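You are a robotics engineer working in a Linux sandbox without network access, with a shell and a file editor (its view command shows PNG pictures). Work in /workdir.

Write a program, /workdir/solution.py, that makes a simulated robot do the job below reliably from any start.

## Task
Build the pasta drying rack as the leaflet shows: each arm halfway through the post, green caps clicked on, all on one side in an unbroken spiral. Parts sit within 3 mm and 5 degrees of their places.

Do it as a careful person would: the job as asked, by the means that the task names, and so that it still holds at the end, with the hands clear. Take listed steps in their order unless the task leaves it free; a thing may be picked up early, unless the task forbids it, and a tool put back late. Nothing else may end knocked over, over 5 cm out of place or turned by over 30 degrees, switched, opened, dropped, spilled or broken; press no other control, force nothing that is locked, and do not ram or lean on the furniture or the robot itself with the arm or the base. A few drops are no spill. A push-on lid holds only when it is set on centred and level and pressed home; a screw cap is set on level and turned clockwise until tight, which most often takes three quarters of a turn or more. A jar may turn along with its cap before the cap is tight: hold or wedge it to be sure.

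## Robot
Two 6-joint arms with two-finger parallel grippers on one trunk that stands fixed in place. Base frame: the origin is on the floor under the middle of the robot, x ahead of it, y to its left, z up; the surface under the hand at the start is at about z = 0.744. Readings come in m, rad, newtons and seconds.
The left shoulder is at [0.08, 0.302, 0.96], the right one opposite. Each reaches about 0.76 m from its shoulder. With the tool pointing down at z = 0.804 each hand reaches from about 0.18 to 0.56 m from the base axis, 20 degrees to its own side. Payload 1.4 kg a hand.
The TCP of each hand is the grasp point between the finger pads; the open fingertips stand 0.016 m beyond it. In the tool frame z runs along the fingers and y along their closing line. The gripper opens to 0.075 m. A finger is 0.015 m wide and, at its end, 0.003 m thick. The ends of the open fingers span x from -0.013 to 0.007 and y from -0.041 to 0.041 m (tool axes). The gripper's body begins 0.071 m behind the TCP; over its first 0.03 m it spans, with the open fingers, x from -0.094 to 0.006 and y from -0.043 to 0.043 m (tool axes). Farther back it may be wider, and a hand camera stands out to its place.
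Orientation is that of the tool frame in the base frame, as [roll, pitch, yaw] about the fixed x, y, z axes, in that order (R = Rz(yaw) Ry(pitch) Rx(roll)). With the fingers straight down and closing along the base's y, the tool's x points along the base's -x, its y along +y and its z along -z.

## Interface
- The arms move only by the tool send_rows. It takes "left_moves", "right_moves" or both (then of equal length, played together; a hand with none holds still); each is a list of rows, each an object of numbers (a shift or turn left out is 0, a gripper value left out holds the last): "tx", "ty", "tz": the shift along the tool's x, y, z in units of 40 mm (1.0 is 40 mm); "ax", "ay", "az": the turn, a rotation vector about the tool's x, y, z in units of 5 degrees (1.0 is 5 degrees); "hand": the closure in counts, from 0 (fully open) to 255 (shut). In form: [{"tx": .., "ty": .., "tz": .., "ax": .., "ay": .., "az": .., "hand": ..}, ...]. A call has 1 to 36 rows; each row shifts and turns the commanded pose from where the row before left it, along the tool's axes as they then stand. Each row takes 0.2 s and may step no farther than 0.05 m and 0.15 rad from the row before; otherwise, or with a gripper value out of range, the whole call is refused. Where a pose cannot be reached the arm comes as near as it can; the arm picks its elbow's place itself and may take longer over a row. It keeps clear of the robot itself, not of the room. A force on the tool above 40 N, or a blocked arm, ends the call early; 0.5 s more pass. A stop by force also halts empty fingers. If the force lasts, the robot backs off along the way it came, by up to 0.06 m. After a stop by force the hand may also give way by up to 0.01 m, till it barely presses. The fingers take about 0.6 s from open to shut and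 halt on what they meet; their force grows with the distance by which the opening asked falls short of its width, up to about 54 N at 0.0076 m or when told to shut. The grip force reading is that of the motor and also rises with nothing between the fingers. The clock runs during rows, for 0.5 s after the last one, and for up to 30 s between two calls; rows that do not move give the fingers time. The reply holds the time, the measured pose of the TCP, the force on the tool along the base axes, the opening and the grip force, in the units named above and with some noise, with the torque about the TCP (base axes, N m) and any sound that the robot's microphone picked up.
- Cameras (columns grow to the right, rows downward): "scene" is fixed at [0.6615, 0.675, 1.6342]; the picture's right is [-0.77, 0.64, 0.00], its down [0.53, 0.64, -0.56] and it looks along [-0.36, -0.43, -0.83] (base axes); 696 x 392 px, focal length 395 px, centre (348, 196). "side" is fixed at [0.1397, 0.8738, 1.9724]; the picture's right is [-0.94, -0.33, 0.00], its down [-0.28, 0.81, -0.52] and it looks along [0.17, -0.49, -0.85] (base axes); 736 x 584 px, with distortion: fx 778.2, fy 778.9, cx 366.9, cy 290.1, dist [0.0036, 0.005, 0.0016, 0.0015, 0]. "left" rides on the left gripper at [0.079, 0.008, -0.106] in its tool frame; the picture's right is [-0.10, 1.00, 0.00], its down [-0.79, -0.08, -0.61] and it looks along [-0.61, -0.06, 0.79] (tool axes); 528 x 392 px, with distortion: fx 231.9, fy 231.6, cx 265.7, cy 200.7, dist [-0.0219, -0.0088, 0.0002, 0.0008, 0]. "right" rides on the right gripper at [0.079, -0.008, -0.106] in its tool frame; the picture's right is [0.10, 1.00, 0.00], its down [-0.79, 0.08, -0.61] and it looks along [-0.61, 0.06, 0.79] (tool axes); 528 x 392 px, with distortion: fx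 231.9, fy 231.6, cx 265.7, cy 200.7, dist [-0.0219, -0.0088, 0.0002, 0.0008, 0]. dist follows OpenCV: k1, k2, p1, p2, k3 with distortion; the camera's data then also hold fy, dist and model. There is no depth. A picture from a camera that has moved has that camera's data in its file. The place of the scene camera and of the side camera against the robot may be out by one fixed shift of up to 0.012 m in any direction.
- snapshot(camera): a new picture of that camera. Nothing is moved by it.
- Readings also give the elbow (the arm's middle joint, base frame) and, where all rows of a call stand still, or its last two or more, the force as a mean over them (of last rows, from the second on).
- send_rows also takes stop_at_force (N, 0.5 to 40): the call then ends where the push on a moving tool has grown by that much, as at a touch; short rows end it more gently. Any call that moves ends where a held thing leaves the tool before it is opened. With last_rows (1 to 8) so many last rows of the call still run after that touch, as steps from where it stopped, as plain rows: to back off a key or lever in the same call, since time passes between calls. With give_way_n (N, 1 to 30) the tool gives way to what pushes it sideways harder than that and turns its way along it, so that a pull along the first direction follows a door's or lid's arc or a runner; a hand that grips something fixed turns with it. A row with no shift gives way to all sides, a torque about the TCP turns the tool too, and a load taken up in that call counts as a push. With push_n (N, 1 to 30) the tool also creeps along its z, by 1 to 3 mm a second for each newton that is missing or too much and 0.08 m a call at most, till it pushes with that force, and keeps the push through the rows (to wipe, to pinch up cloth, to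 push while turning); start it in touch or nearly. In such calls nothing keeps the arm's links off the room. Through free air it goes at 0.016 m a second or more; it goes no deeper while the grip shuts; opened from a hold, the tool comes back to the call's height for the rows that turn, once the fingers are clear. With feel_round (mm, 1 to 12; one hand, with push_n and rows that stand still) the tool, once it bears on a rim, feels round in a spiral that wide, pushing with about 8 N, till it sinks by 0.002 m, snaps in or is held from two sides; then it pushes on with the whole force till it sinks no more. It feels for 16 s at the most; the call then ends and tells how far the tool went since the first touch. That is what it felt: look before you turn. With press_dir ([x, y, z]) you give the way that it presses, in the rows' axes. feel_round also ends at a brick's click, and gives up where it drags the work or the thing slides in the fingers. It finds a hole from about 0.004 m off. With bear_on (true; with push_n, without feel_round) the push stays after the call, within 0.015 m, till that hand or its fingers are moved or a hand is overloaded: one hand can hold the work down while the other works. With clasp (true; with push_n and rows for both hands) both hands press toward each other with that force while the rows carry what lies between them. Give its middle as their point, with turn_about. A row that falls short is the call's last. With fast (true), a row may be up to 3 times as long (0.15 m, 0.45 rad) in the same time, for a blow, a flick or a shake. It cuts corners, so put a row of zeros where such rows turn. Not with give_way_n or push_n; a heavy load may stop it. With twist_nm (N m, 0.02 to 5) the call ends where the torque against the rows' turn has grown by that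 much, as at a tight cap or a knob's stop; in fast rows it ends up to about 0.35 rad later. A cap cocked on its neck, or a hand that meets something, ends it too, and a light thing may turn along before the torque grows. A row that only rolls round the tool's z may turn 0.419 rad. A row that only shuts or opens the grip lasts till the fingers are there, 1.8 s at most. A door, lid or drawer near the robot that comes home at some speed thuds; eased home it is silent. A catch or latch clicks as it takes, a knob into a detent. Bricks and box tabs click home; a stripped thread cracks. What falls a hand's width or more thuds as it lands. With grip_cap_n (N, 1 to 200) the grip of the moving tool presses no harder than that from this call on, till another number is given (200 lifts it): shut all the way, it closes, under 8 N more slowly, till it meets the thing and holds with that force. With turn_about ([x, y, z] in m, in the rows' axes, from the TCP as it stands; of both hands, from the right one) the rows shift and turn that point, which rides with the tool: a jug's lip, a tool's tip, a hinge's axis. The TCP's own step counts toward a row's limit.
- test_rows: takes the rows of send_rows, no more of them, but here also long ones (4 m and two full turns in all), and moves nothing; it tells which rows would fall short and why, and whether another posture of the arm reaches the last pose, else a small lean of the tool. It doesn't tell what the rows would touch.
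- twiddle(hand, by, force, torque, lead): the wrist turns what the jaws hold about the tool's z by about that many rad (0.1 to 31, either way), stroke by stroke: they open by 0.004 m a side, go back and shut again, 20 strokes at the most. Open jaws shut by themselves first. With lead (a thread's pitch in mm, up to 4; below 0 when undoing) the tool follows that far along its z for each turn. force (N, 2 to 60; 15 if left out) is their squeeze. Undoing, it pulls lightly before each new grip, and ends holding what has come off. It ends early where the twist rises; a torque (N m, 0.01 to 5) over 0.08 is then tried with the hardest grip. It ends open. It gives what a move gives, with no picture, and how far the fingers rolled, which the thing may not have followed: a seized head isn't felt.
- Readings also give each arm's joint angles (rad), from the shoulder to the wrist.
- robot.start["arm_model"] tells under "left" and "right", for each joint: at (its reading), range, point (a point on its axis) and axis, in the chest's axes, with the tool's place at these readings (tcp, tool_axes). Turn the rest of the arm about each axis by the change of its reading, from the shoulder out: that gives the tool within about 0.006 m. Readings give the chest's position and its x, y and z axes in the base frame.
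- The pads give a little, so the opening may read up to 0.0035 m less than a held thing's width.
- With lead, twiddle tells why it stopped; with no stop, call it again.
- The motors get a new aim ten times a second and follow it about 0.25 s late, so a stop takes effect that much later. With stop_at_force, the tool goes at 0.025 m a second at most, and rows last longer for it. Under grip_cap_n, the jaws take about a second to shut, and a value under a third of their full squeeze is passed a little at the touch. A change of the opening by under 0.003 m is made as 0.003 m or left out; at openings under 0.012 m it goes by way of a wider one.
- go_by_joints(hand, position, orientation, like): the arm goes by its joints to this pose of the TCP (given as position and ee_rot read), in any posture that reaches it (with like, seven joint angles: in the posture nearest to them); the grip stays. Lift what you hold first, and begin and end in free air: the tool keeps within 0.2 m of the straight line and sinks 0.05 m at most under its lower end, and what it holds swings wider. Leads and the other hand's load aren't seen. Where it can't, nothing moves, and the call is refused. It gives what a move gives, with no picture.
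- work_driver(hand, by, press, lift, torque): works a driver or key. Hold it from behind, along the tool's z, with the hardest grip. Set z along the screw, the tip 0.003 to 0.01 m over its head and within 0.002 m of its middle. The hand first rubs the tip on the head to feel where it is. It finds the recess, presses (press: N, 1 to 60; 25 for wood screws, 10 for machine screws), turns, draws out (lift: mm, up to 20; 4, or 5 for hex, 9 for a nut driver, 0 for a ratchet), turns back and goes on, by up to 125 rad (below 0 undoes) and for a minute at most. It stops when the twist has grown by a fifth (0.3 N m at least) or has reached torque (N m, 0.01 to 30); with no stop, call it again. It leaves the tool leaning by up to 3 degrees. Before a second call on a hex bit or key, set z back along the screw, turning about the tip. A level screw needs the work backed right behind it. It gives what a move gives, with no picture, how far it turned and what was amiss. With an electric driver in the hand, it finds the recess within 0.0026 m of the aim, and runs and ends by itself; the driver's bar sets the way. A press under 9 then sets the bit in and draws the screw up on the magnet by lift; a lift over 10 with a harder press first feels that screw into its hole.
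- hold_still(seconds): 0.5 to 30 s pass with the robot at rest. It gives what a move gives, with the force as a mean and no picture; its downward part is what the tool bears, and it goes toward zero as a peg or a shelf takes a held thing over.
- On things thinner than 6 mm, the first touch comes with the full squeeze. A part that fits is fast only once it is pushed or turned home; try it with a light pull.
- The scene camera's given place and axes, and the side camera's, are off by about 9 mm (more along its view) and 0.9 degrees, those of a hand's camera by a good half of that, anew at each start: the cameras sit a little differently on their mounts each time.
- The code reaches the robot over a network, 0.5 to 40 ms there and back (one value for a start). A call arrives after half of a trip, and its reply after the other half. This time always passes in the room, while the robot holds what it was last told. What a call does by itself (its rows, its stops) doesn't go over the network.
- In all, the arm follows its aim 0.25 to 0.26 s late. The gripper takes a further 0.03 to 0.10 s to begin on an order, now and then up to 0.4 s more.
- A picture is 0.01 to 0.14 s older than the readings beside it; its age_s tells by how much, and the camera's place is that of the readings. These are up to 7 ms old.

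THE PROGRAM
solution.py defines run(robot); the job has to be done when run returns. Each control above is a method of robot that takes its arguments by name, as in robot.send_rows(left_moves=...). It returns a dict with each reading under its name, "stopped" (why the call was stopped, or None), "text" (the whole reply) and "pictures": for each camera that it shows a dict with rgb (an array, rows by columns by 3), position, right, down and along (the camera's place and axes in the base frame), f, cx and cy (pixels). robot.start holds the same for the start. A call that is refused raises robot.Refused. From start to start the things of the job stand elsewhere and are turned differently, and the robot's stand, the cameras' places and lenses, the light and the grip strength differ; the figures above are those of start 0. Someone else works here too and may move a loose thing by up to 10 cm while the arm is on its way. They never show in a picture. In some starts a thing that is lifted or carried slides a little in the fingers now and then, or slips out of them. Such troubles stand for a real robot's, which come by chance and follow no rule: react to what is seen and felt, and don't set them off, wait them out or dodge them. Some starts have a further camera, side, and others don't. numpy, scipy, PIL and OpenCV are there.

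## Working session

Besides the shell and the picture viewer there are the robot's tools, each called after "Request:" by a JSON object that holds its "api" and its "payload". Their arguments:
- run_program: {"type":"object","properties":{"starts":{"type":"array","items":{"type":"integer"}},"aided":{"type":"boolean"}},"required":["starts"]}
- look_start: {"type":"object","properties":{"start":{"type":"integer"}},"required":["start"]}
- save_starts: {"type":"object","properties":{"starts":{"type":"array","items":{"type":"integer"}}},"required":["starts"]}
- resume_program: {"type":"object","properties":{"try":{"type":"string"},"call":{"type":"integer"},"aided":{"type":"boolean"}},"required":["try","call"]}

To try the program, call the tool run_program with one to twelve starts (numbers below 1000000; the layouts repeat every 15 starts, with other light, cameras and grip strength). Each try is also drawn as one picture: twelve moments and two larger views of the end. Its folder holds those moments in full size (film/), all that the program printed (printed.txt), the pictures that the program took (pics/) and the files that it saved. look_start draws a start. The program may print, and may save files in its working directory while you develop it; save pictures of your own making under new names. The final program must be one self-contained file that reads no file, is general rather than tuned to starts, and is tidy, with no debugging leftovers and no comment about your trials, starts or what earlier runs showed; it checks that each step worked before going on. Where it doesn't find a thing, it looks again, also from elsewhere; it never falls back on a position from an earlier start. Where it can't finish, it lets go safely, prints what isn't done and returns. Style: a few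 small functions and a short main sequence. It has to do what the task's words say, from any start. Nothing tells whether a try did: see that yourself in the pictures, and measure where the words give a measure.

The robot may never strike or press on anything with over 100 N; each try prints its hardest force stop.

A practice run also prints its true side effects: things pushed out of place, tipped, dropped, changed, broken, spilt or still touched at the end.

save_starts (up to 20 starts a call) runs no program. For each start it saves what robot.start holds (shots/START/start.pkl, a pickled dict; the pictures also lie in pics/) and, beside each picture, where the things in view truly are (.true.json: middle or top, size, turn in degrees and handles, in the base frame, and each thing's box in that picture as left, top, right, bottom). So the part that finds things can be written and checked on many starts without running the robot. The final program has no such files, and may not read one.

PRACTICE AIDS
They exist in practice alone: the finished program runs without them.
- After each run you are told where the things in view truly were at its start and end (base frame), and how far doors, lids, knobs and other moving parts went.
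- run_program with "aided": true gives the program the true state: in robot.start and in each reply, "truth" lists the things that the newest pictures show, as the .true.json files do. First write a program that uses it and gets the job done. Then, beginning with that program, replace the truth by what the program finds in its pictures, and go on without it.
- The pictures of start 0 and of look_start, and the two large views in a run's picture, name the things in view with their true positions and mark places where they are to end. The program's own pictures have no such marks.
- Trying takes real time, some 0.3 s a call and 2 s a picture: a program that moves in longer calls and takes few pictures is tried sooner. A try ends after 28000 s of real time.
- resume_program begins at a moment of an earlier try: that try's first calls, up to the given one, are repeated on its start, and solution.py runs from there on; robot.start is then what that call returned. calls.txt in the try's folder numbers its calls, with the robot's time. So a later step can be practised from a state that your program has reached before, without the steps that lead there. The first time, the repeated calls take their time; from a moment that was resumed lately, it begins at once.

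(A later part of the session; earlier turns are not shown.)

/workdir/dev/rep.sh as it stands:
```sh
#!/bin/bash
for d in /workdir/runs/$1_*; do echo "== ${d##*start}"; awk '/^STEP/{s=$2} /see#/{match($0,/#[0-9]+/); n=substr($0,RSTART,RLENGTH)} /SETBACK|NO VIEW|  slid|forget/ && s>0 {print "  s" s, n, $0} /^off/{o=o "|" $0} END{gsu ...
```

```bash
cd /workdir && cat src/m_main.py src/k_arms.py
```

```text
# ---------------------------------------------------------------- the job

def look_around(rig):
    survey(rig, AS_LAID_OUT, least_views=6)
    need(rig.world, AS_LAID_OUT)
    rig.world.put("post rest", "table", spot_under(rig.world.frames["post"].local, 0.132 * Z))
    park(rig, RIGHT)
    rig.spot, rig.doubtful = work_spot(rig), set()


def mount_arm(rig, k):
    LOG('ARM', k, round(hole_heading(rig.world["post"], k) / DEG))  # DEV
    if k not in rig.threaded:
        if not set(map(rig.held, HANDS)) & set(ARMS):
            least = 60 if k + 1 in rig.threaded else 33
            window, directions = (least, 115), (max(least + 14, 47 + 30 * (k % 3)), 70, 90)
            pick(rig, *facing(rig, k, window, directions, lambda: plan_arm(rig, k)))
        arm, = set(map(rig.held, HANDS)) & set(ARMS)
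        regrip_arm(rig, arm, k)
        fetch_far_caps(rig, arm, k)
        thread_arm(rig, k)
    park(rig, LEFT)
    if abs(off_centre(rig.world, rig.threaded[k])) > 0.012:
        centre_arm(rig, rig.threaded[k])


def mount_first_arm(rig):
    mount_arm(rig, min(rig.threaded, default=first_hole(rig.world)))


def measure_arms(rig):
    """Looks the rack over from both sides and places each arm along its hole by the mean of these views."""
    world, readings = rig.world, {arm: [] for arm in ARMS}
    for hand in HANDS:
        for tier in TIERS:
            ends = [apply(hole(k), end * ARM_END * MM * Z) for k in tier for end in (HEAD, TAIL)]
            with contextlib.suppress(NoWay):
                rig.look_from(hand, "post", ends, distances=(0.27, 0.32, 0.37), pitches=(10, 20, 30, 42))
                picture = rig.check(hand, [rig.threaded[k] for k in tier], 2)
                for arm in ARMS:
                    share, seen = slid_to_fit(world, picture, arm, 5)
                    if share >= 0.5:
                        readings[arm].append((off_centre(seen, arm), seen.doubt(arm)[2] ** -2))
        park(rig, hand)
    for arm in ARMS:
        if not readings[arm]:
            raise Setback(arm + " did not show with its cap")
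        values, weights = np.transpose(readings[arm])
        world.relabel(arm, pose((np.average(values, weights=weights) - off_centre(world, arm)) * Z))
    LOG('off', np.array([off_centre(world, rig.threaded[k]) for k in range(6)]) / MM, [len(r) for r in readings.values()])  # DEV


def true_up(rig):
    """Slides back any arm that has crept off centre."""
    for tolerance in (1.4, 1.6, 1.8, 2.0, 2.0):
        measure_arms(rig)
        astray = [arm for arm in ARMS if abs(off_centre(rig.world, arm)) > tolerance * MM]
        if not astray:
            return
        for arm in astray:
            centre_arm(rig, arm)
    raise Setback("not all arms are halfway through")


def free_hands(rig):
    """Draws the hands back from whatever they were at; loose parts stay in them."""
    for hand in HANDS:
        limb, name = rig.limbs[hand], rig.held(hand)
        if limb.shut and (not name or rig.world.frames[name].seat):
            rig.doubtful.update(rig.threaded.values())
            let_go(rig, hand)
        elif limb.refuge is not None:
            rig.glide(hand, limb.refuge, push=TOUCHING)


def recover(rig, thoroughly):
    """Frees the hands and looks where things are; if thoroughly, it also empties them and tidies up."""
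    free_hands(rig)
    if rig.spot is None:
        return
    for hand in filter(rig.held, HANDS if thoroughly else ()):
        with contextlib.suppress(NoWay):
            put_back(rig, hand)
    if thoroughly:
        rig.doubtful.update(rig.threaded.values(), awkward_caps(rig), rig.fallen)
    look_again(rig, least_views=2 * thoroughly)
    gather_caps(rig)
    if thoroughly and rig.world.on("base") and not rig.held(LEFT) and norm(rig.spot - rig.world["base"][:2, 3]) > 0.025:
        slide_rack(rig)
    park(rig, *HANDS)


def persist(rig, step, *args):
    """Does a step; after a setback it looks round and tries again."""
    reason = None
    for attempt in range(TRIES):
        try:
            if reason:
                recover(rig, thoroughly=attempt > 2 or attempt > 1 and isinstance(reason, NoWay))
            return step(rig, *args)
        except (Setback, np.linalg.LinAlgError) as setback:
            LOG('SETBACK', repr(setback), [f.name for f in __import__('traceback').extract_tb(setback.__traceback__)][1:])  # DEV
            reason = setback
    raise Setback(reason)


TRIES, TIERS = 6, ((0, 1, 2), (3, 4, 5))
STEPS = [(look_around,), (gather_caps,), (mount_post,), (slide_rack,), (mount_first_arm,),
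         *((mount_arm, k) for k in (0, 1, 2)), *((mount_cap, k) for k in (2, 1, 0)),
         *((mount_arm, k) for k in (3, 4, 5)), *((mount_cap, k) for k in (5, 4, 3)), (true_up,)]


def clear_hands(rig):
    """Puts back whatever the hands still hold and takes them out of the way, as far as that can be done."""
    with contextlib.suppress(Setback):
        free_hands(rig)
    for hand in HANDS:
        with contextlib.suppress(Setback):
            if rig.held(hand):
                put_back(rig, hand)
        with contextlib.suppress(Setback):
            park(rig, hand)


def run(robot):
    rig, to_do = Rig(robot), list(STEPS)
    try:
        while to_do:
            persist(rig, *to_do[0])
            to_do.pop(0)
        print("The rack is built.")
    except Setback as setback:
        print(f"Gave up: {setback}.")
        print("Not done:", ", ".join(" ".join([*step.__name__.split("_"), *map(str, args)]) for step, *args in to_do))
    clear_hands(rig)
# ---------------------------------------------------------------- holding arms, turning the rack

HEAD, TAIL = -1, 1
CAP_SEAT = ARM_END - CAP_HALF
TURNING_FORCE, POST_ROCKS = 4.0, 1.3 * DEG


def end_grasps(world, arm, end):
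    """Grasps of one end of an arm, with their costs."""
    flip = pose(turn=np.pi * X * (end == TAIL))
    along = CAP_SEAT if end == HEAD or world.on(arm) else ARM_TIP - 12
    top = from_the_top(world[arm] @ flip)
    return [((abs(roll) + 2 * abs(pitch - 55)) * 3e-5, flip @ rod_grasp(-along, pitch, top + roll))
            for pitch in range(25, 101, 15) for roll in range(-105, 106, 15)]


def holding_merit(space, T):
    return space.merit(T, backed(T))


def hold_end(rig, hand, arm, end, grasp=None):
    world, space = rig.world, rig.space(hand, width=OPENING)
    if grasp is None:
        grasp = best_of(end_grasps(world, arm, end), lambda grasp: holding_merit(space, world[arm] @ grasp),
                        "hold " + arm, 0.011)
    name = world.on(arm)[0] if end == TAIL and world.on(arm) else arm
    take_hold(rig, hand, name, inv(world[name]) @ world[arm] @ grasp)


def off_centre(world, arm):
    """How far an arm has gone beyond the middle of its hole."""
    return offset(world["post"] @ world.frames[arm].seat[1], world[arm])[2]


def slide_arm(rig, hand, camera):
    """Slides the held arm to near the middle of its hole. Friction rocks the post, so it is led a little downhill."""
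    world, arm = rig.world, rig.held(hand)
    level = unit(world[arm][:3, 2] * (X + Y))

    def slide(way):
        goal, axis = off_centre(world, arm) + way, unit(level - np.sign(way) * POST_ROCKS * Z)
        middle = (world["post"] @ world.frames[arm].seat[1])[:3, 3]
        motion = pose(middle + goal * axis, np.cross(world[arm][:3, 2], axis)) @ pose(-world[arm][:3, 3])
        rig.glide(hand, motion @ world[hand], speed=0.05, push=TOUCHING)
        rig.check(camera, ["post", arm], 2)
        LOG('  thread', round(goal / MM), offset(world["post"] @ world.frames[arm].seat[1], world[arm]) / spread(1, 1))  # DEV
        return abs(off_centre(world, arm) - goal) < 0.01

    for _ in range(10):
        way = np.clip(-off_centre(world, arm), -0.031, 0.031)
        if abs(way) < 0.006:
            return
        if not slide(way):
            slide(-0.01 * np.sign(way))
    raise Setback(arm + " is stuck in the post")


def watch(rig, hand, arm):
    """The camera with which to watch a hand slide an arm: that of the other hand, if it can get a view."""
    world, home = rig.world, pose(-off_centre(rig.world, arm) * rig.world[arm][:3, 2]) @ rig.world[hand]
    with contextlib.suppress(NoWay):
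        rig.look_from(OTHER[hand], arm, [-0.07 * Z, 0.135 * Z], distances=(0.25, 0.3), pitches=(20, 35, 50),
                      reserved=rig.space(hand).swept(backed(world[hand]), home, backed(home)))
        return OTHER[hand]
    LOG('  best', 'NO VIEW ' + arm, (0, 0))  # DEV
    return hand


def centre_and_let_go(rig, hand, arm, moved):
    """Slides the arm that a hand has hold of to the middle of its hole."""
    world, camera = rig.world, watch(rig, hand, arm)
    rig.check(camera, [arm, "post"], moved)
    world.attach(arm, hand)
    slide_arm(rig, hand, camera)
    for attempt in range(6):
        LOG('  centre', round(off_centre(world, arm) / MM, 1))  # DEV
        if abs(off_centre(world, arm)) < (0.7 + 0.1 * attempt) * MM:
            break
        rig.settle(hand, pose(-off_centre(world, arm) * world[arm][:3, 2]) @ world[hand], world[arm], (4, 4, 0.5))
        rig.check(camera, [arm, "post"])
    let_go(rig, hand)
    rig.check(camera, [arm, "post"])
    LOG('  centre end', round(off_centre(world, arm) / MM, 1))  # DEV


def centre_arm(rig, arm):
    """Takes a threaded arm by the handiest end and centres it."""
    ways = sorted(itertools.product(HANDS, (HEAD, TAIL)),
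                  key=lambda way: norm(apply(rig.world[arm], way[1] * 0.13 * Z) - FOOT[way[0]][:3, 3]))
    for hand, end in ways:
        with contextlib.suppress(NoWay):
            hold_end(rig, hand, arm, end)
            break
    else:
        raise NoWay("no way to hold " + arm)
    centre_and_let_go(rig, hand, arm, moved=1)
    park(rig, *HANDS)


def plan_stroke(rig, turn):
    """The most of a turn that can be done at once: its angle, the arm, the left hand's end and both grasps."""
    world, count = rig.world, int(abs(turn) / (10 * DEG)) + 1
    stages = [move_rack(world.copy(), 0, turn * i / count) for i in range(count + 1)]
    spaces = {hand: [later_space(rig, hand, stage) for stage in stages] for hand in HANDS}

    def share(hand, arm, grasp):
        merits = (holding_merit(space, stage[arm] @ grasp) for space, stage in zip(spaces[hand], stages))
        return (len(list(itertools.takewhile(lambda merit: merit > 0.01, merits))) - 1) / count

    def start(arm, end):
        return np.sign(turn) * wrap(heading(end * world[arm][:3, 2]) - np.pi / 2)

    strokes, ideal = [], -min(abs(turn) / 2, 40 * DEG)
    levers = sorted(itertools.product(world.on("post"), (HEAD, TAIL)), key=lambda lever: abs(start(*lever) - ideal))
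    for arm, end in levers[:3]:
        most = min(1, (75 * DEG - start(arm, end)) / abs(turn))
        with contextlib.suppress(NoWay):
            grasps = {hand: best_of(end_grasps(world, arm, end * SIDE[hand]), functools.partial(share, hand, arm),
                                    "turn the rack", most) for hand in HANDS}
            strokes.append((turn * min(most, *(share(hand, arm, grasps[hand]) for hand in HANDS)), arm, end, grasps))
            if strokes[-1][0] == turn:
                break
    if not strokes:
        raise NoWay("no way to turn the rack")
    return max(strokes, key=lambda stroke: abs(stroke[0]))


def swing(rig, turn, force):
    """Both hands, on the ends of an arm, go round the post and push along their way; gives how far they got."""
    world, paths, pushes = rig.world, {}, {}
    before = np.array([apply(world[hand], PINCH / 2) for hand in HANDS])
    post, rows = world["post"][:3, 3], int(abs(turn) / (3.5 * DEG)) + 2
    motions = [pose(post, turn * (i + 1) / rows * Z) @ pose(-post) for i in range(rows)]
    for hand, pinch in zip(HANDS, before):
        path = rig.limbs[hand].line([motion @ world[hand] for motion in motions])
        paths[hand] = [piece[-1] for piece in np.split(path, rows)]
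        pushes[hand] = pinch, force * np.cross(Z, unit((pinch - post) * (X + Y)))
    try:
        rig.follow(paths, pushes)
    finally:
        after = np.array([apply(world[hand], PINCH / 2) for hand in HANDS])
        turned = wrap(heading(after[0] - after[1]) - heading(before[0] - before[1]))
        move_rack(world, np.mean(after - before, axis=0), turned)
    LOG('  swing', round(turn / DEG, 1), round(turned / DEG, 1), np.mean(after - before, axis=0) / MM)  # DEV
    return turned


def turn_rack(rig, k, direction):
    """Turns the rack, with a hand on each end of an arm, until hole k points this way."""
    world = rig.world
    for tolerance in (4, 10, 10, 12, 12):
        turn = wrap(direction - hole_heading(world["post"], k))
        LOG('turn', round(turn / DEG))  # DEV
        if abs(turn) < tolerance * DEG:
            return
        stroke, arm, end, grasps = plan_stroke(rig, turn)
        park(rig, RIGHT)
        for hand in HANDS:
            hold_end(rig, hand, arm, end * SIDE[hand], grasps[hand])
        slack = 3 * DEG * np.sign(stroke)
        left = stroke + slack
        for force in TURNING_FORCE * np.array([1, 1.3, 1.6]):
            if left / slack > 1:
                left -= swing(rig, left, force * np.sign(stroke))
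        swing(rig, -slack, 0)
        let_go(rig, LEFT)
        centre_and_let_go(rig, RIGHT, arm, moved=5)
        park(rig, LEFT)
    raise Setback("the rack did not turn")


def facing(rig, k, window, directions, plan):
    """Makes a plan for work at hole k; the rack is turned first if the hole points badly or there is none."""
    if not rig.threaded:
        return plan()
    if not window[0] < hole_heading(rig.world["post"], k) / DEG < window[1]:
        turn_rack(rig, k, directions[0] * DEG)
    for direction in directions[1:]:
        with contextlib.suppress(NoWay):
            return plan()
        turn_rack(rig, k, direction * DEG)
    return plan()


# ---------------------------------------------------------------- threading arms

TIP = pose(ARM_TIP * MM * Z)
THROUGH = ARM_TIP + POST_RADIUS
PLAY_IN_HOLE = spread((0.4, 0.4, 100), (1, 1, 1000))
ROLLS = sorted(range(-105, 106, 15), key=abs)
ARM_HOLDS = [(abs(pitch - 65) * 1e-4 + (along + CAP_SEAT) * 2e-4, (along, pitch))
             for along in (-CAP_SEAT, -62) for pitch in range(40, 101, 5)]
MAKESHIFT_HOLDS = (LEFT, 120), (RIGHT, -CAP_SEAT), (RIGHT, -62), (LEFT, 0), (RIGHT, 0), (RIGHT, 120), (LEFT, -CAP_SEAT)
BY_THE_TIP = pose(turn=np.pi * X) @ rod_grasp(-120, 55, 0), rod_grasp(120, 120, 0)
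BY_THE_MIDDLE = pose(turn=np.pi * X) @ rod_grasp(0, 80, 0), rod_grasp(0, 90, 0)


def in_hole(k, depth, roll):
    return hole(k) @ pose((depth - THROUGH) * MM * Z, roll * DEG * Z)


def upright_roll(world, arm):
    """The roll in its hole with which the hand that holds an arm is right above it."""
    return -heading((inv(world[arm]) @ world[RIGHT])[:3, 2]) / DEG


def threading_poses(world, arm, k, roll):
    poses = [tool_for(world, RIGHT, arm, world["post"] @ in_hole(k, depth, roll)) for depth in (-25, 70, THROUGH)]
    return poses + [backed(poses[-1])]


def threading_merit(world, room, arm, k, grasp):
    later = holding(world, RIGHT, arm, grasp)
    run_up = room.above_ground(apply(world["post"] @ in_hole(k, -25, 0), ARM.points))
    return min(run_up, max(room.merit(*threading_poses(later, arm, k, roll)) for roll in ROLLS))


def first_hole(world):
    """The rack cannot be turned until it has an arm, so that goes into the lowest hole that points a handy way."""
    return next((k for k in (0, 1) if hole_heading(world["post"], k) > 33 * DEG), 2)


def first_arm_merit(rig, quarter):
    """How much room the first arm would have, with the post in this quarter of its socket."""
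    world = move_rack(rig.world.copy(), np.r_[rig.spot, 0] - rig.world["base"][:3, 3], 0)
    stand_post(world, quarter)
    room, k = later_space(rig, RIGHT, world), first_hole(world)
    return max(threading_merit(world, room, ARMS[0], k, rod_grasp(-CAP_SEAT, pitch, 0)) for pitch in (50, 65, 80))


def threading_grasp(rig, arm, k):
    merit = functools.partial(threading_merit, rig.world, later_space(rig, RIGHT, rig.world), arm, k)
    return best_of([(cost / 2, rod_grasp(*hold, 0)) for cost, hold in ARM_HOLDS], merit, "thread " + arm)


def plan_arm(rig, k):
    """The hand, the loose arm and the grasp that suit hole k best; if need be, the grasp is changed later."""
    world, spaces = rig.world, {hand: later_space(rig, hand, rig.world) for hand in HANDS}
    loose = sorted(at_hand(world, [arm for arm in ARMS if arm not in rig.threaded.values()]),
                   key=lambda arm: (arm in world.on("arm rest"), norm(world[arm][:2, 3] - rig.spot)))
    later_merit = functools.cache(lambda *hold: threading_merit(world, spaces[RIGHT], loose[0], k, rod_grasp(*hold, 0)))

    def grasp(arm, along, pitch):
        low = apply(inv(world["table"]) @ world[arm], along * MM * Z)[2] < 0.014
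        return rod_grasp(along, pitch, from_the_top(world[arm]), PINCH * (1.4 if low else 0.5))

    def merit_now(option):
        return 2 * picking_merit(spaces[option[0]], world[option[1]] @ grasp(*option[1:]))

    options = [(cost + 0.001 * i, (RIGHT, arm, *hold)) for i, arm in enumerate(loose) for cost, hold in ARM_HOLDS]
    try:
        option = best_of(options, lambda option: min(merit_now(option), later_merit(*option[2:])), "take an arm", 0.016)
    except NoWay:
        threading_grasp(rig, loose[0], k)
        options = [(0.002 * (i + j) + abs(pitch - 80) * 1e-4, (hand, arm, along, pitch)) for i, arm in enumerate(loose)
                   for j, (hand, along) in enumerate(MAKESHIFT_HOLDS) for pitch in range(40, 141, 10)]
        option = best_of(options, merit_now, "take an arm", 0.016)
    return option[0], option[1], grasp(*option[1:])


def regrip_arm(rig, arm, k):
    """Passes an arm from hand to hand until the right one holds it as hole k needs."""
    world = rig.world
    for _ in range(4):
        hand, room = world.frames[arm].parent, later_space(rig, RIGHT, world)
        grasp = inv(world[arm]) @ world[hand]
        if hand == RIGHT and grasp[2, 3] < 0.003 and threading_merit(world, room, arm, k, grasp) > 0.003:
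            return
        if hand == LEFT and grasp[2, 3] > -0.03:
            hand_over(rig, hand, threading_grasp(rig, arm, k))
        else:
            hand_over(rig, hand, *(BY_THE_TIP if grasp[2, 3] < 0.05 else BY_THE_MIDDLE))
    raise NoWay(f"no way to hold {arm} for threading")


def thread_arm(rig, k):
    world, arm, room = rig.world, rig.held(RIGHT), later_space(rig, RIGHT, rig.world)
    roll = best_of([(abs(roll) * 5e-5, upright_roll(world, arm) + roll) for roll in ROLLS],
                   lambda roll: room.merit(*threading_poses(world, arm, k, roll)), "thread " + arm, 0.03)

    def tool(depth):
        return tool_for(world, RIGHT, arm, world["post"] @ in_hole(k, depth, roll))

    park(rig, LEFT)
    bring(rig, RIGHT, world["post"] @ in_hole(k, -25, roll))
    eyes, way = [], rig.space(RIGHT).swept(*threading_poses(world, arm, k, roll))
    for depth in (-12, -8):
        eyes = [rig.look_from(LEFT, arm, [TIP[:3, 3], 0.8 * TIP[:3, 3]], earlier=eyes, reserved=way)]
        rig.check(LEFT, ["post", arm], 0.2)
        rig.glide(RIGHT, tool(depth))
    feel_in(rig, RIGHT, LEFT, "post", in_hole(k, 0.5, roll) @ TIP, TIP, depth=11, force=0.5)
    rig.glide(RIGHT, tool(28), speed=0.05, push=TOUCHING)
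    rig.check(LEFT, ["post", arm], 2)
    if norm(offset(world["post"] @ in_hole(k, 28, roll) @ TIP, world[arm] @ TIP)[:3]) > 0.012:
        raise Setback(arm + " is stuck in the mouth of its hole")
    rig.threaded[k], world.frames[arm].seat = arm, ("post", in_hole(k, THROUGH, roll), PLAY_IN_HOLE)
    slide_arm(rig, RIGHT, LEFT)
    let_go(rig, RIGHT)
    rig.check(LEFT, ["post", arm])
```

```bash
cd /workdir && bash dev/rep.sh 027 200 | head -120
```

```text
== 103
  s11 #631 (arm 3 has moved) [mount_arm, regrip_arm, hand_over, take_hold]
  s13 #781 NoWay(the left arm has no room where it is to go) [mount_arm, regrip_arm, hand_over, take_hold, travel, route]
  s13 #781 NoWay(the right arm has no room where it is to go) [recover, look_again, survey, park, travel, route]
  s13 #781 NoWay(the right arm has no room where it is to go) [recover, look_again, survey, park, travel, route]
  s13 #781 NoWay(the right arm has no room where it is to go) [recover, look_again, survey, park, travel, route]
  s13 #781 NoWay(the right arm has no room where it is to go) [recover, look_again, survey, park, travel, route]
  s13 #781 NoWay(the right arm has no room where it is to go) [recover, look_again, survey, park, travel, route]
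== 118
  s7 #215 (arm 2 slipped out of the right hand) [mount_arm, thread_arm, bring, travel, follow, drive, send]
  s7 #230    forget arm 2
  s17 #923   best NO VIEW arm 2 (0, 0)
  | [-3.1 -0.1 -2.6 -0.2 0. 2. ] | [-0.1 -0.4 0.6 -0.5 0.1 1.2] 
== 133
  s11 #703 (arm 3 has moved) [mount_arm, regrip_arm, hand_over, take_hold]
  s17 #1193   best NO VIEW arm 5 (0, 0)
  | [-5.2 -3.8 0.1 0.3 2.2 -5.7] | [ 0.2 0.1 -0.2 0.6 0.9 0.8] 
== 19
  s11 #453   best NO VIEW arm 0 (0, 0)
  s17 #782   best NO VIEW arm 1 (0, 0)
  | [-1. -2.8 0. -0.2 -0.4 -1.4] | [-0.7 -1. -0.2 -0.6 -0.4 -1.4] 
== 20
  s4 #112    forget cap 3
  s17 #877   best NO VIEW arm 5 (0, 0)
  | [ 2. -3.7 -0.3 -0.5 -0.1 -7.2] | [ 2.1 -0.2 -0.1 -0.9 -0.3 0.6] | [ 1.3 -0.3 -0.1 -1. -0.5 0.3] 
== 25
  s17 #887   best NO VIEW arm 4 (0, 0)
  | [-4.3 -2.4 0.6 -0.1 2.7 0.5] | [-0.9 0.4 0.9 -0.3 -1. 0.4] 
== 29
  | [-3.7 -2.4 -0.6 0.7 0.6 0.5] | [ 0.1 0.9 -0.6 0.4 0.6 0.5] 
== 36
  | [-0.8 -3.4 1.2 0.8 0.6 -0.2] | [-0.6 0.1 1.2 0.9 0.8 -0.1] 
== 40
  s6 #196 (arm 1 slipped out of the right hand) [mount_arm, pick, withdraw, glide, follow, drive, send]
  s11 #473 (the left arm did not get where it was sent) [mount_arm, facing, turn_rack, hold_end, take_hold, travel, follow]
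  | [-1.2 -4.9 1.7 -0.7 -0.5 -0.5] | [-1.2 -0. -0.8 -1. -0.5 -0.5] 
== 43
  s11 #605   best NO VIEW arm 1 (0, 0)
  s11 #637 (arm 3 has moved) [mount_arm, regrip_arm, hand_over, take_hold]
  s14 #860 (cap 3 did not show where expected) [mount_cap, press_cap, check]
  s14 #867    slid arm 1 0.9934640522875817 5.823729157100332
  s14 #868    slid arm 1 0.7764705882352941 -3.831471084625615
  s14 #898 (cap 3 did not show where expected) [mount_cap, press_cap, check]
  s14 #932 (cap 3 did not show where expected) [mount_cap, press_cap, check]
  s14 #981 (cap 3 did not show where expected) [mount_cap, press_cap, check]
  s14 #996    slid arm 3 0.972972972972973 -0.04548369860135626
  s14 #1032 (cap 3 did not show where expected) [mount_cap, press_cap, check]
  s14 #1081 (cap 3 did not show where expected) [mount_cap, press_cap, check]
== 48
  s4 #116    forget cap 1
  | [-2.7 -3.2 -0.7 0.3 0.6 0.9] | [-0.5 0.4 -0.7 0.5 0.6 0.8] 
== 54
  s11 #506 (arm 3 slipped out of the right hand) [mount_arm, pick, withdraw, glide, follow, drive, send]
  s11 #516    slid arm 1 0.82 0.6711863265603801
  | [-2.9 -1.8 0.5 0.3 0.9 0.7] | [-0.1 0.5 0.7 0.3 0.5 0.8] 
```

```bash
cd /workdir && cat src/i_handling.py src/l_caps.py
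```

```text
# ---------------------------------------------------------------- taking and letting go

OPENING, POST_OPENING = 0.044, 0.068
OTHER = {LEFT: RIGHT, RIGHT: LEFT}


def opening(name):
    return POST_OPENING if name == "post" else OPENING


def best_of(options, merit, what, enough=0.02):
    """The option with the most merit beyond its cost; options come as (cost, option)."""
    best, best_value = None, -np.inf
    for cost, option in sorted(options, key=lambda pair: pair[0]):
        if enough - cost <= best_value:
            break
        value = min(merit(option), enough)
        if value > 0.003 and value - cost > best_value:
            best, best_value = option, value - cost
            note = round(value / MM), round(cost / MM)  # DEV
    if best is None:
        raise NoWay("no way to " + what)
    LOG('  best', what, note)  # DEV
    return best


def best_roll(space, poses, what, wished=lambda roll: ROOMY):
    """The roll of a round thing, in degrees, that makes the tool poses which depend on it easiest."""
    def merit(roll):
        now = space.merit(*poses(roll))
        return now > 0 and min(now, max(wished(roll), 0.006))

    rolls = [(-0.004 * leeway(space.limb.angles(poses(roll)[0])), roll) for roll in range(0, 360, 10)]
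    return best_of(rolls, merit, what)


def rod_grasp(along, pitch, roll, pinch=PINCH / 2):
    """A tool pose, in a rod's frame, that pinches it so far along it, leaning toward its far end."""
    return pose(along * MM * Z, roll * DEG * Z) @ pose(turn=pitch * DEG * Y) @ pose(-pinch)


def from_the_top(T):
    """The roll, in degrees, with which a grasp comes down on a rod that has this pose."""
    return heading(-T[2, :2]) / DEG


def holding(world, hand, name, grasp):
    """The world as it would be with this thing in the hand."""
    world = world.copy()
    world.put(name, hand, inv(grasp))
    return world


def tool_for(world, hand, name, wanted):
    """The tool pose that gives the thing in the hand the wanted pose."""
    return wanted @ inv(world[name]) @ world[hand]


def later_space(rig, hand, world, width=OPENING):
    """The room for the open hand, leaving aside its load and the other arm, which will make way."""
    return rig.space(hand, world=world, width=width, without=[*world.parts(hand), *world.bodies(OTHER[hand] + " foot")])


def picking_merit(space, T):
    return space.merit(raised(T, 0.008), backed(T), raised(T))


def take_hold(rig, hand, name, grasp):
    """Shuts the fingers on a thing, looking on the way whether it is still in its place."""
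    world, planned = rig.world, rig.world[name] @ grasp
    rig.grip(hand, opening(name))
    for moved in (2, 1):
        rig.travel(hand, backed(world[name] @ grasp))
        rig.check(hand, [name], moved, if_in_view=True)
        if norm(offset(planned, world[name] @ grasp)[:3]) > 0.02:
            raise Setback(name + " has moved")
        if norm(offset(world[hand], backed(world[name] @ grasp))[:3]) < 0.012:
            break
    rig.glide(hand, backed(world[name] @ grasp, 0.025), speed=0.05)
    rig.check(hand, [name], 0.5, if_in_view=True)
    rig.glide(hand, world[name] @ grasp, speed=0.05)
    rig.settle(hand, world[name] @ grasp, world[name] @ grasp, (2, 1, 1.5))
    if not EMPTY < rig.grip(hand, 0) < (2 * (POST_RADIUS if name == "post" else CAP_RADIUS) + 2) * MM:
        raise Setback(f"the {hand} fingers did not get hold of {name}")


def centre_in_fingers(world, hand, name):
    """Takes in that the pads hold a round thing squarely and midway between them."""
    world.attach(name, hand)
    world.loosen(name, spread((0.7, 2, 0.7), (2, 1, 2)), about=world[hand] @ pose(PINCH))
    held = inv(world[hand]) @ world[name]
    axis = held[:3, 2]
    pinched = held[:3, 3] + axis * ((PINCH - held[:3, 3]) @ axis)
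    squared = pose(pinched * [1, 0, 1], np.cross(axis, unit(axis * [1, 0, 1]))) @ pose(-pinched)
    world.constrain(name, hand, world[hand] @ squared @ held, spread((99, 0.3, 99), (0.3, 99, 99)),
                    world[hand] @ pose(pinched, np.arctan2(axis[0], axis[2]) * Y))


def pick(rig, hand, name, grasp):
    """Takes a thing off the table or its rest."""
    park(rig, OTHER[hand])
    take_hold(rig, hand, name, grasp)
    rig.world.frames[name].seat, rig.taken_from[name] = None, rig.world[name]
    centre_in_fingers(rig.world, hand, name)
    withdraw(rig, hand, raised(rig.world[hand]))


def bring(rig, hand, wanted):
    """Carries the held thing to a pose, and makes up for any slip in the fingers that shows there."""
    world, name = rig.world, rig.held(hand)
    for _ in range(2):
        rig.travel(hand, tool_for(world, hand, name, wanted))
        rig.check(hand, [name], 3.5)
        if norm(offset(world[hand], tool_for(world, hand, name, wanted)) / spread(15, 7)) < 1:
            return


def withdraw(rig, hand, T):
    rig.limbs[hand].refuge = T
    rig.glide(hand, T)


def let_go(rig, hand):
    """Eases any push, opens the fingers and draws them back."""
    world, limb, name = rig.world, rig.limbs[hand], rig.held(hand)
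    if limb.push[1].any() or not limb.aim_known:
        rig.glide(hand, world[hand], push=TOUCHING)
    if name:
        rig.release(name)
    rig.grip(hand, POST_OPENING if limb.width > 0.03 else OPENING)
    withdraw(rig, hand, backed(world[hand]))


def feel_in(rig, hand, camera, target, entry, tip, depth, force):
    """Dabs the held thing at an opening until it goes in; there its frame tip meets the target's frame entry."""
    world, name = rig.world, rig.held(hand)
    for attempt in range(12):
        aside = 0.7 * np.sqrt(max(attempt - 2, 0)) * np.array([np.cos(2.4 * attempt), np.sin(2.4 * attempt), 0])

        def tool(deep, twist=0):
            place = pose((aside + deep * Z) * MM, twist * DEG * Z)
            return tool_for(world, hand, name, world[target] @ entry @ place @ inv(tip))

        rig.limbs[hand].refuge = tool(-25)
        rig.glide(hand, tool(-5))
        rig.check(camera, [name, target], 1.5 if attempt else 0.5)
        if rig.settle(hand, tool(-3), world[target] @ entry, (0.8, 0.8, 2)) > 6:
            break
        before = offset(world[target] @ entry, world[name] @ tip)  # DEV
        rig.glide(hand, tool(3), push=TOUCHING)
        touch = offset(world[target] @ entry, world[name] @ tip)  # DEV
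        push = (world[name] @ tip)[:3, 3], force * (world[target] @ entry)[:3, 2]
        rig.glide(hand, tool(3, 3), tool((3 + depth) / 2, -3), tool(depth), push=push)
        blind = offset(world[target] @ entry, world[name] @ tip)  # DEV
        rig.check(camera, [name, target], 3)
        reached = offset(world[target] @ entry, world[name] @ tip)
        LOG('   dab', before[:3] / MM, touch[:3] / MM, blind[:3] / MM, reached / spread(1, 1))  # DEV
        if reached[2] > 3.5 * MM and norm(reached[:2]) < 6 * MM:
            return
    raise Setback(f"{name} and {target} did not go together")


def meetings(rig, grasps):
    """Tool poses for both hands, with their costs, in which they have these grasps of one rod in front of the chest."""
    def tools(hand, place):
        poses = [place @ pose(turn=roll * DEG * Z) @ grasps[hand] for roll in range(0, 360, 15)]
        return [(-0.006 * slack, T) for T in poses if (slack := leeway(rig.limbs[hand].angles(T))) > 0.1]

    middle = pose(-(grasps[LEFT][2, 3] + grasps[RIGHT][2, 3]) / 2 * Z)
    for x, z, slope in itertools.product((0.38, 0.33), (0.97, 1.05, 1.13), (0, -35, 35, -70, 70)):
        place = pose([x, 0, z], (slope + 90 * np.sign(grasps[RIGHT][2, 3] - grasps[LEFT][2, 3])) * DEG * X) @ middle
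        for (left_cost, left), (right_cost, right) in itertools.product(tools(LEFT, place), tools(RIGHT, place)):
            yield 0.01 * (z - x) + 5e-5 * abs(slope) + left_cost + right_cost, {LEFT: left, RIGHT: right}


def hand_over(rig, giver, *grasps, later_merit=lambda grasp: ROOMY):
    """Passes a rod from one hand to the other, which takes it with one of these grasps, from whichever side suits."""
    world, name, taker = rig.world, rig.held(giver), OTHER[giver]
    held = inv(world[name]) @ world[giver]
    spaces = {hand: later_space(rig, hand, world, opening(name)) for hand in HANDS}

    def merit(option):
        poses = {hand: (T, backed(T)) for hand, T in option[1].items()}
        left, right = (Group(spaces[hand].swept(*poses[hand])) for hand in HANDS)
        apart = left.gap(right, ROOMY) - 0.015
        each = (spaces[hand].merit(*poses[hand]) for hand in HANDS)
        return apart > 0 and min(apart, loaded.merit(poses[giver][0]) / 2, *each)

    def rolled(roll):
        return pose(turn=roll * DEG * Z) @ grasp

    def taking(roll):
        return world[name] @ rolled(roll), backed(world[name] @ rolled(roll))

    park(rig, taker)
    loaded = rig.space(giver)
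    options = [(cost, (grasp, tools)) for grasp in grasps for cost, tools in meetings(rig, {giver: held, taker: grasp})]
    grasp, tools = best_of(options, merit, "hand over " + name, 0.018)
    rig.travel(giver, tools[giver])
    rig.check(giver, [name], 3)
    roll = best_roll(rig.space(taker, width=opening(name)), taking, "take over " + name,
                     wished=lambda roll: later_merit(rolled(roll)))
    take_hold(rig, taker, name, rolled(roll))
    centre_in_fingers(world, taker, name)
    let_go(rig, giver)
    park(rig, giver)


def bare_places(rig, name, stance, near, barred=False):
    """Poses, with their costs, in which a thing can rest on a bare part of the table near a point."""
    world = rig.world
    busy = grown(footprint(world.bodies("table").values()) | ~rig.terrain.bare, 0.025) | barred
    spots = GRID[::4, ::4][~busy[::4, ::4]]
    places = [(0.03 * norm(spot - near), world["table"] @ pose([*spot, 0], turn * DEG * Z) @ stance)
              for spot in spots[np.argsort(norm(spots - near, axis=1))[:300]] for turn in range(0, 360, 15)]
    return [(cost, T) for cost, T in places if not busy[cells(apply(T, world.frames[name].shape.points))].any()]


def put_down(rig, hand, places):
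    """Sets the held thing down in the best of these places."""
    world, limb, name = rig.world, rig.limbs[hand], rig.held(hand)
    space, grasp = rig.space(hand, width=opening(name), without=[name]), inv(world[name]) @ world[hand]
    places = [(cost + 0.002 * np.abs(limb.angles(place @ grasp)[4:]).sum(), place) for cost, place in places]
    place = best_of(places, lambda place: picking_merit(space, place @ grasp), "put down " + name, 0.007)
    bring(rig, hand, raised(place))
    rig.glide(hand, tool_for(world, hand, name, raised(place, 0.008)))
    rig.glide(hand, tool_for(world, hand, name, raised(place, -0.003)), speed=0.02, push=TOUCHING)
    rests = inv(world["table"]) @ place
    rests[:2, 3] = world[name][:2, 3]
    world.put(name, "table", rests)
    let_go(rig, hand)
    rig.check(hand, [name], 4)


def put_back(rig, hand):
    """Returns the held thing to where it was taken from."""
    place = rig.taken_from[rig.held(hand)]
    park(rig, OTHER[hand])
    rig.doubtful.add(rig.held(hand))
    put_down(rig, hand, [(0, place @ pose(turn=roll * DEG * Z)) for roll in range(0, 360, 15)])
# ---------------------------------------------------------------- caps

MOUTH = pose(-CAP_HALF * MM * Z, np.pi * X)
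CAP_DEPTH = ARM_TIP + CAP_HALF - CAP_SEAT
PLAY_ON_ARM = spread((0.1, 0.1, 0.3), (0.3, 0.3, 1000))


def on_tip(depth, roll):
    return pose((ARM_TIP + CAP_HALF - depth) * MM * Z, roll * DEG * Z)


def capping_poses(arm_pose, grasp, roll):
    near, home = (arm_pose @ on_tip(depth, roll) @ grasp for depth in (-30, CAP_DEPTH))
    return near, home, backed(home)


def cap_grasps(world, cap, hand=LEFT):
    """Grasps of a loose cap, with their costs; one that is upside down is taken so that it can be tipped over."""
    at, axis = world[cap][:3, 3], world[cap][:3, 2]
    yaw = heading(at - FOOT[hand][:3, 3])
    asides, pitches, lift = (0, -25, 25, -50, 50, -75, 75), (110, 95, 80, 70, 60, 50, 44, 38), 0.001
    if axis[2] < -0.7:
        pitches = 128, 120, 56, 50, 44, 38
    elif axis[2] < 0.7:
        asides, pitches, lift = [wrap(heading(end * axis) - yaw) / DEG for end in (1, -1)], range(40, 131, 10), 0.002
    return [(abs(pitch - 70) * 1e-4 + abs(aside) * 4e-5,
             inv(world[cap]) @ tool_pose(at + lift * Z, yaw + aside * DEG, pitch * DEG) @ pose(-PINCH))
            for pitch in pitches for aside in asides]


def loose_caps(world):
    return [cap for cap in CAPS if cap in world.on("table")]


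def plan_cap(rig, arm):
    """The loose cap, and the grasp, that suit an arm best."""
    world, space = rig.world, later_space(rig, LEFT, rig.world)

    def merit(option):
        cap, grasp = option
        now = 2 * picking_merit(space, world[cap] @ grasp)
        later = (space.merit(*capping_poses(world[arm], grasp, roll)) for roll in range(0, 360, 15))
        return now > 0 and min(now, max(later) + 0.004)

    caps = at_hand(world, loose_caps(world))
    options = [(cost, (cap, grasp)) for cap in caps for cost, grasp in cap_grasps(world, cap)]
    return best_of(options, merit, "take a cap", 0.015)


def squeeze(rig, arm, force):
    """Both hands push toward each other along an arm."""
    tip, along = (rig.world[arm] @ TIP)[:3, 3], rig.world[arm][:3, 2]
    rig.follow({hand: [limb.wanted] * 3 for hand, limb in rig.limbs.items()},
               {hand: (tip, -SIDE[hand] * force * along) for hand in HANDS})


def press_cap(rig, arm):
    """Presses the cap in the left hand onto an arm, which the right hand holds against it, until it clicks."""
    world, cap, room = rig.world, rig.held(LEFT), later_space(rig, LEFT, rig.world)
    grasp = inv(world[cap]) @ world[LEFT]
    roll = best_roll(room, functools.partial(capping_poses, world[arm], grasp), "put on " + cap)

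    def tool(depth):
        return tool_for(world, LEFT, cap, world[arm] @ on_tip(depth, roll))

    rig.travel(LEFT, tool(-30))
    hold_end(rig, RIGHT, arm, HEAD)
    world.attach(arm, RIGHT)
    world.loosen(arm, spread(0.7, (0.4, 0.4, 0)))
    rig.check(LEFT, [cap], 3)
    rig.check(RIGHT, [])
    rig.glide(LEFT, tool(-12))
    CHECKPOINT(rig, f'cap{arm[-1]}_lined')  # DEV
    rig.clicked = False
    feel_in(rig, LEFT, LEFT, arm, on_tip(0, roll) @ MOUTH, MOUTH, depth=10, force=0.5)
    rig.glide(LEFT, tool(CAP_DEPTH), push=TOUCHING)
    before = {hand: world[hand][:3, 3] for hand in HANDS}
    for force in range(6, 43, 6):
        if not rig.clicked and all(norm(world[hand][:3, 3] - before[hand]) < 0.018 for hand in HANDS):
            squeeze(rig, arm, force)
            LOG('  squeeze', force, offset(world[arm], world[cap])[:3] / MM, rig.reply['left_ft_force'], rig.reply['right_ft_force'])  # DEV
    squeeze(rig, arm, 0)
    if not rig.clicked:
        raise Setback(cap + " did not click on")
    world.put(cap, arm, on_tip(CAP_DEPTH, 0))
    world.seat(cap, arm, on_tip(CAP_DEPTH, 0), PLAY_ON_ARM)
    let_go(rig, LEFT)
    rig.check(LEFT, [cap], 3)
    centre_and_let_go(rig, RIGHT, arm, moved=2)


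def mount_cap(rig, k):
    arm = rig.threaded[k]
    if not rig.world.on(arm):
        if not rig.held(LEFT):
            pick(rig, LEFT, *facing(rig, k, (70, 125), (107 if k % 3 else 87, 100), lambda: plan_cap(rig, arm)))
        press_cap(rig, arm)


# ---------------------------------------------------------------- bringing the caps to hand

CAP_PLACE, CAP_REACH = np.array([0.52, 0.36]), 0.65


def handy_ground(rig):
    return (norm(GRID - FOOT[LEFT][:2, 3], axis=2) < CAP_REACH) & ~racks_ground(rig)


def awkward_caps(rig):
    """The caps that are upside down, far out or in the rack's way, nearest first."""
    world, handy = rig.world, handy_ground(rig)
    caps = [cap for cap in loose_caps(world) if world[cap][2, 2] < -0.7 or not handy[cells(world[cap][:3, 3])]]
    return sorted(set(caps) - set(missing(world, caps)), key=lambda cap: norm(world[cap][:3, 3] - FOOT[LEFT][:3, 3]))


def moving_grasp(rig, hand, cap):
    """A grasp with which this hand can take a cap, if there is one."""
    space = later_space(rig, hand, rig.world)
    with contextlib.suppress(NoWay):
        return best_of(cap_grasps(rig.world, cap, hand), lambda grasp: 2 * picking_merit(space, rig.world[cap] @ grasp),
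                       "move " + cap, 0.015)
    return None


def cap_places(rig, hand, tilt):
    """Handy places for the held cap, tilted by so many degrees; the right hand leaves it on the base for the left."""
    world, cap = rig.world, rig.held(hand)
    height = CAP_HALF * abs(np.cos(tilt * DEG)) + CAP_RADIUS * abs(np.sin(tilt * DEG))
    fingers_level = pose(turn=(np.pi / 2 - heading((inv(world[cap]) @ world[hand])[:3, 1])) * Z)
    stance = pose(height * MM * Z, tilt * DEG * Y) @ fingers_level
    if hand == LEFT:
        return bare_places(rig, cap, stance, CAP_PLACE, racks_ground(rig))
    side = max((X, Y, -X, -Y), key=lambda side: side @ world["base"][1, :3])
    return [(0, world["base"] @ pose(0.065 * side) @ T) for T in all_round(stance, 24)]


def set_cap_down(rig, hand):
    """Stands the held cap in a handy place or, if the grasp does not allow that, lays it there."""
    cap = rig.held(hand)
    for tilt in (0, 90, -90, 115, -115):
        with contextlib.suppress(NoWay):
            put_down(rig, hand, cap_places(rig, hand, tilt))
            break
    else:
        raise NoWay("no way to put down " + cap)
    if tilt:
        rig.lose(cap)
        look_again(rig)


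def gather_caps(rig):
    """Sets awkward caps down in handy places; those that only the right hand can take go by way of the base."""
    world = rig.world
    for cap in [*world.on(LEFT), *world.on(RIGHT), *awkward_caps(rig)]:
        for hand in (LEFT, RIGHT, LEFT):
            if cap in awkward_caps(rig) and not rig.held(hand) and (grasp := moving_grasp(rig, hand, cap)) is not None:
                pick(rig, hand, cap, grasp)
            if rig.held(hand) in CAPS:
                set_cap_down(rig, hand)


def way_to_go(rig):
    """For each cell, how far a cap has to slide from there, round what is in the way, to handy ground."""
    room = distance_to(footprint(body for name, body in rig.world.bodies("table").items() if name not in CAPS))
    free = (room > 0.014) & (rig.terrain.height < 0.02) & (rig.terrain.inland > 0.02)
    reached, way = handy_ground(rig) & free, 2 * np.maximum(0.032 - room, 0)
    for _ in range(40):
        way += 0.01 * ~reached
        reached = grown(reached, 0.012) & free
    return way


def rake(rig, cap):
    """Draws a cap nearer with the arm in the left hand, whose head slides on the table and serves as a hook."""
    world, arm, at, way = rig.world, rig.held(LEFT), rig.world[cap][:3, 3], way_to_go(rig)
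    whole, sweeping, hand_alone = rig.space(LEFT), rig.space(LEFT, without=CAPS), rig.space(LEFT, without=[arm])

    def beside(slant):
        return pose(at, (heading(at - FOOT[LEFT][:3, 3]) + slant * DEG) * Z)

    def pull(slant, angle, length):
        return beside(slant)[:3, :3] @ [-np.sin(angle * DEG), np.sign(slant) * np.cos(angle * DEG), 0] * length * MM

    def tool(slant, roll, shift):
        laid = pose(turn=-87.5 * DEG * Y) @ pose(0.102 * Z, roll * DEG * Z)
        return tool_for(world, LEFT, arm, pose(shift - pull(slant, 0, ARM_RADIUS + CAP_RADIUS)) @ beside(slant) @ laid)

    @functools.cache
    def starting_merit(slant, roll):
        start = tool(slant, roll, pull(slant, 0, -12) + 0.01 * Z)
        return whole.merit(start, raised(start))

    def merit(option):
        start = starting_merit(*option[:2])
        if start <= 0.003:
            return start
        end = raised(tool(*option), 0.01)
        return min(start, sweeping.merit(end, raised(end)), hand_alone.merit(end))

    options, slants = [], [*range(-85, -19, 5), *range(20, 86, 5)]
    for slant, angle, length in itertools.product(slants, (0, 20, 40, 55), (60, 40, 25)):
        track = way[cells(at + np.linspace(0, pull(slant, angle, length), 6))]
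        if track[-1] < track[0] and track.max() < track[0] + 0.015:
            options += [(0.2 * track[-1] + 3e-5 * abs(angle - 15), (slant, roll, pull(slant, angle, length)))
                        for roll in range(0, 360, 10)]
    slant, roll, shift = best_of(options, merit, "rake in " + cap, 0.008)
    LOG('rake', slant, roll, at[:2] // MM, shift[:2] // MM)  # DEV
    rig.travel(LEFT, raised(tool(slant, roll, pull(slant, 0, -12))))
    rig.check(LEFT, [arm, cap], 3, if_in_view=True)
    start, touch, end = (tool(slant, roll, step - 0.002 * Z) for step in (pull(slant, 0, -12), 0, shift))
    rig.glide(LEFT, raised(start, 0.027))
    rig.glide(LEFT, start, touch, end, pose(pull(slant, 20, -8)) @ end, speed=0.025, push=TOUCHING)
    withdraw(rig, LEFT, raised(world[LEFT]))
    MOCK_RAKE(rig, cap, shift)  # DEV
    for name in awkward_caps(rig):
        world.put(name, "table", NOWHERE)
    survey(rig, {name: AS_LAID_OUT[name] for name in loose_caps(world)})
    rig.doubtful -= set(CAPS)


def rake_any(rig):
    """Makes one stroke at a cap that the left hand cannot take; tells whether there was one to make."""
    for cap in awkward_caps(rig):
        if moving_grasp(rig, LEFT, cap) is None:
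            with contextlib.suppress(NoWay):
                rake(rig, cap)
                return True
    return False


def fetch_far_caps(rig, arm, k):
    """The arm that is meant for hole k first serves the left hand as a rake for caps beyond its reach."""
    gather_caps(rig)
    for _ in range(3):
        if any(moving_grasp(rig, LEFT, cap) is None for cap in awkward_caps(rig)):
            hand_over(rig, RIGHT, BY_THE_TIP[0])
            strokes = next(count for count in itertools.count() if count == 12 or not rake_any(rig))
            regrip_arm(rig, arm, k)
            gather_caps(rig)
            if not strokes:
                return
```

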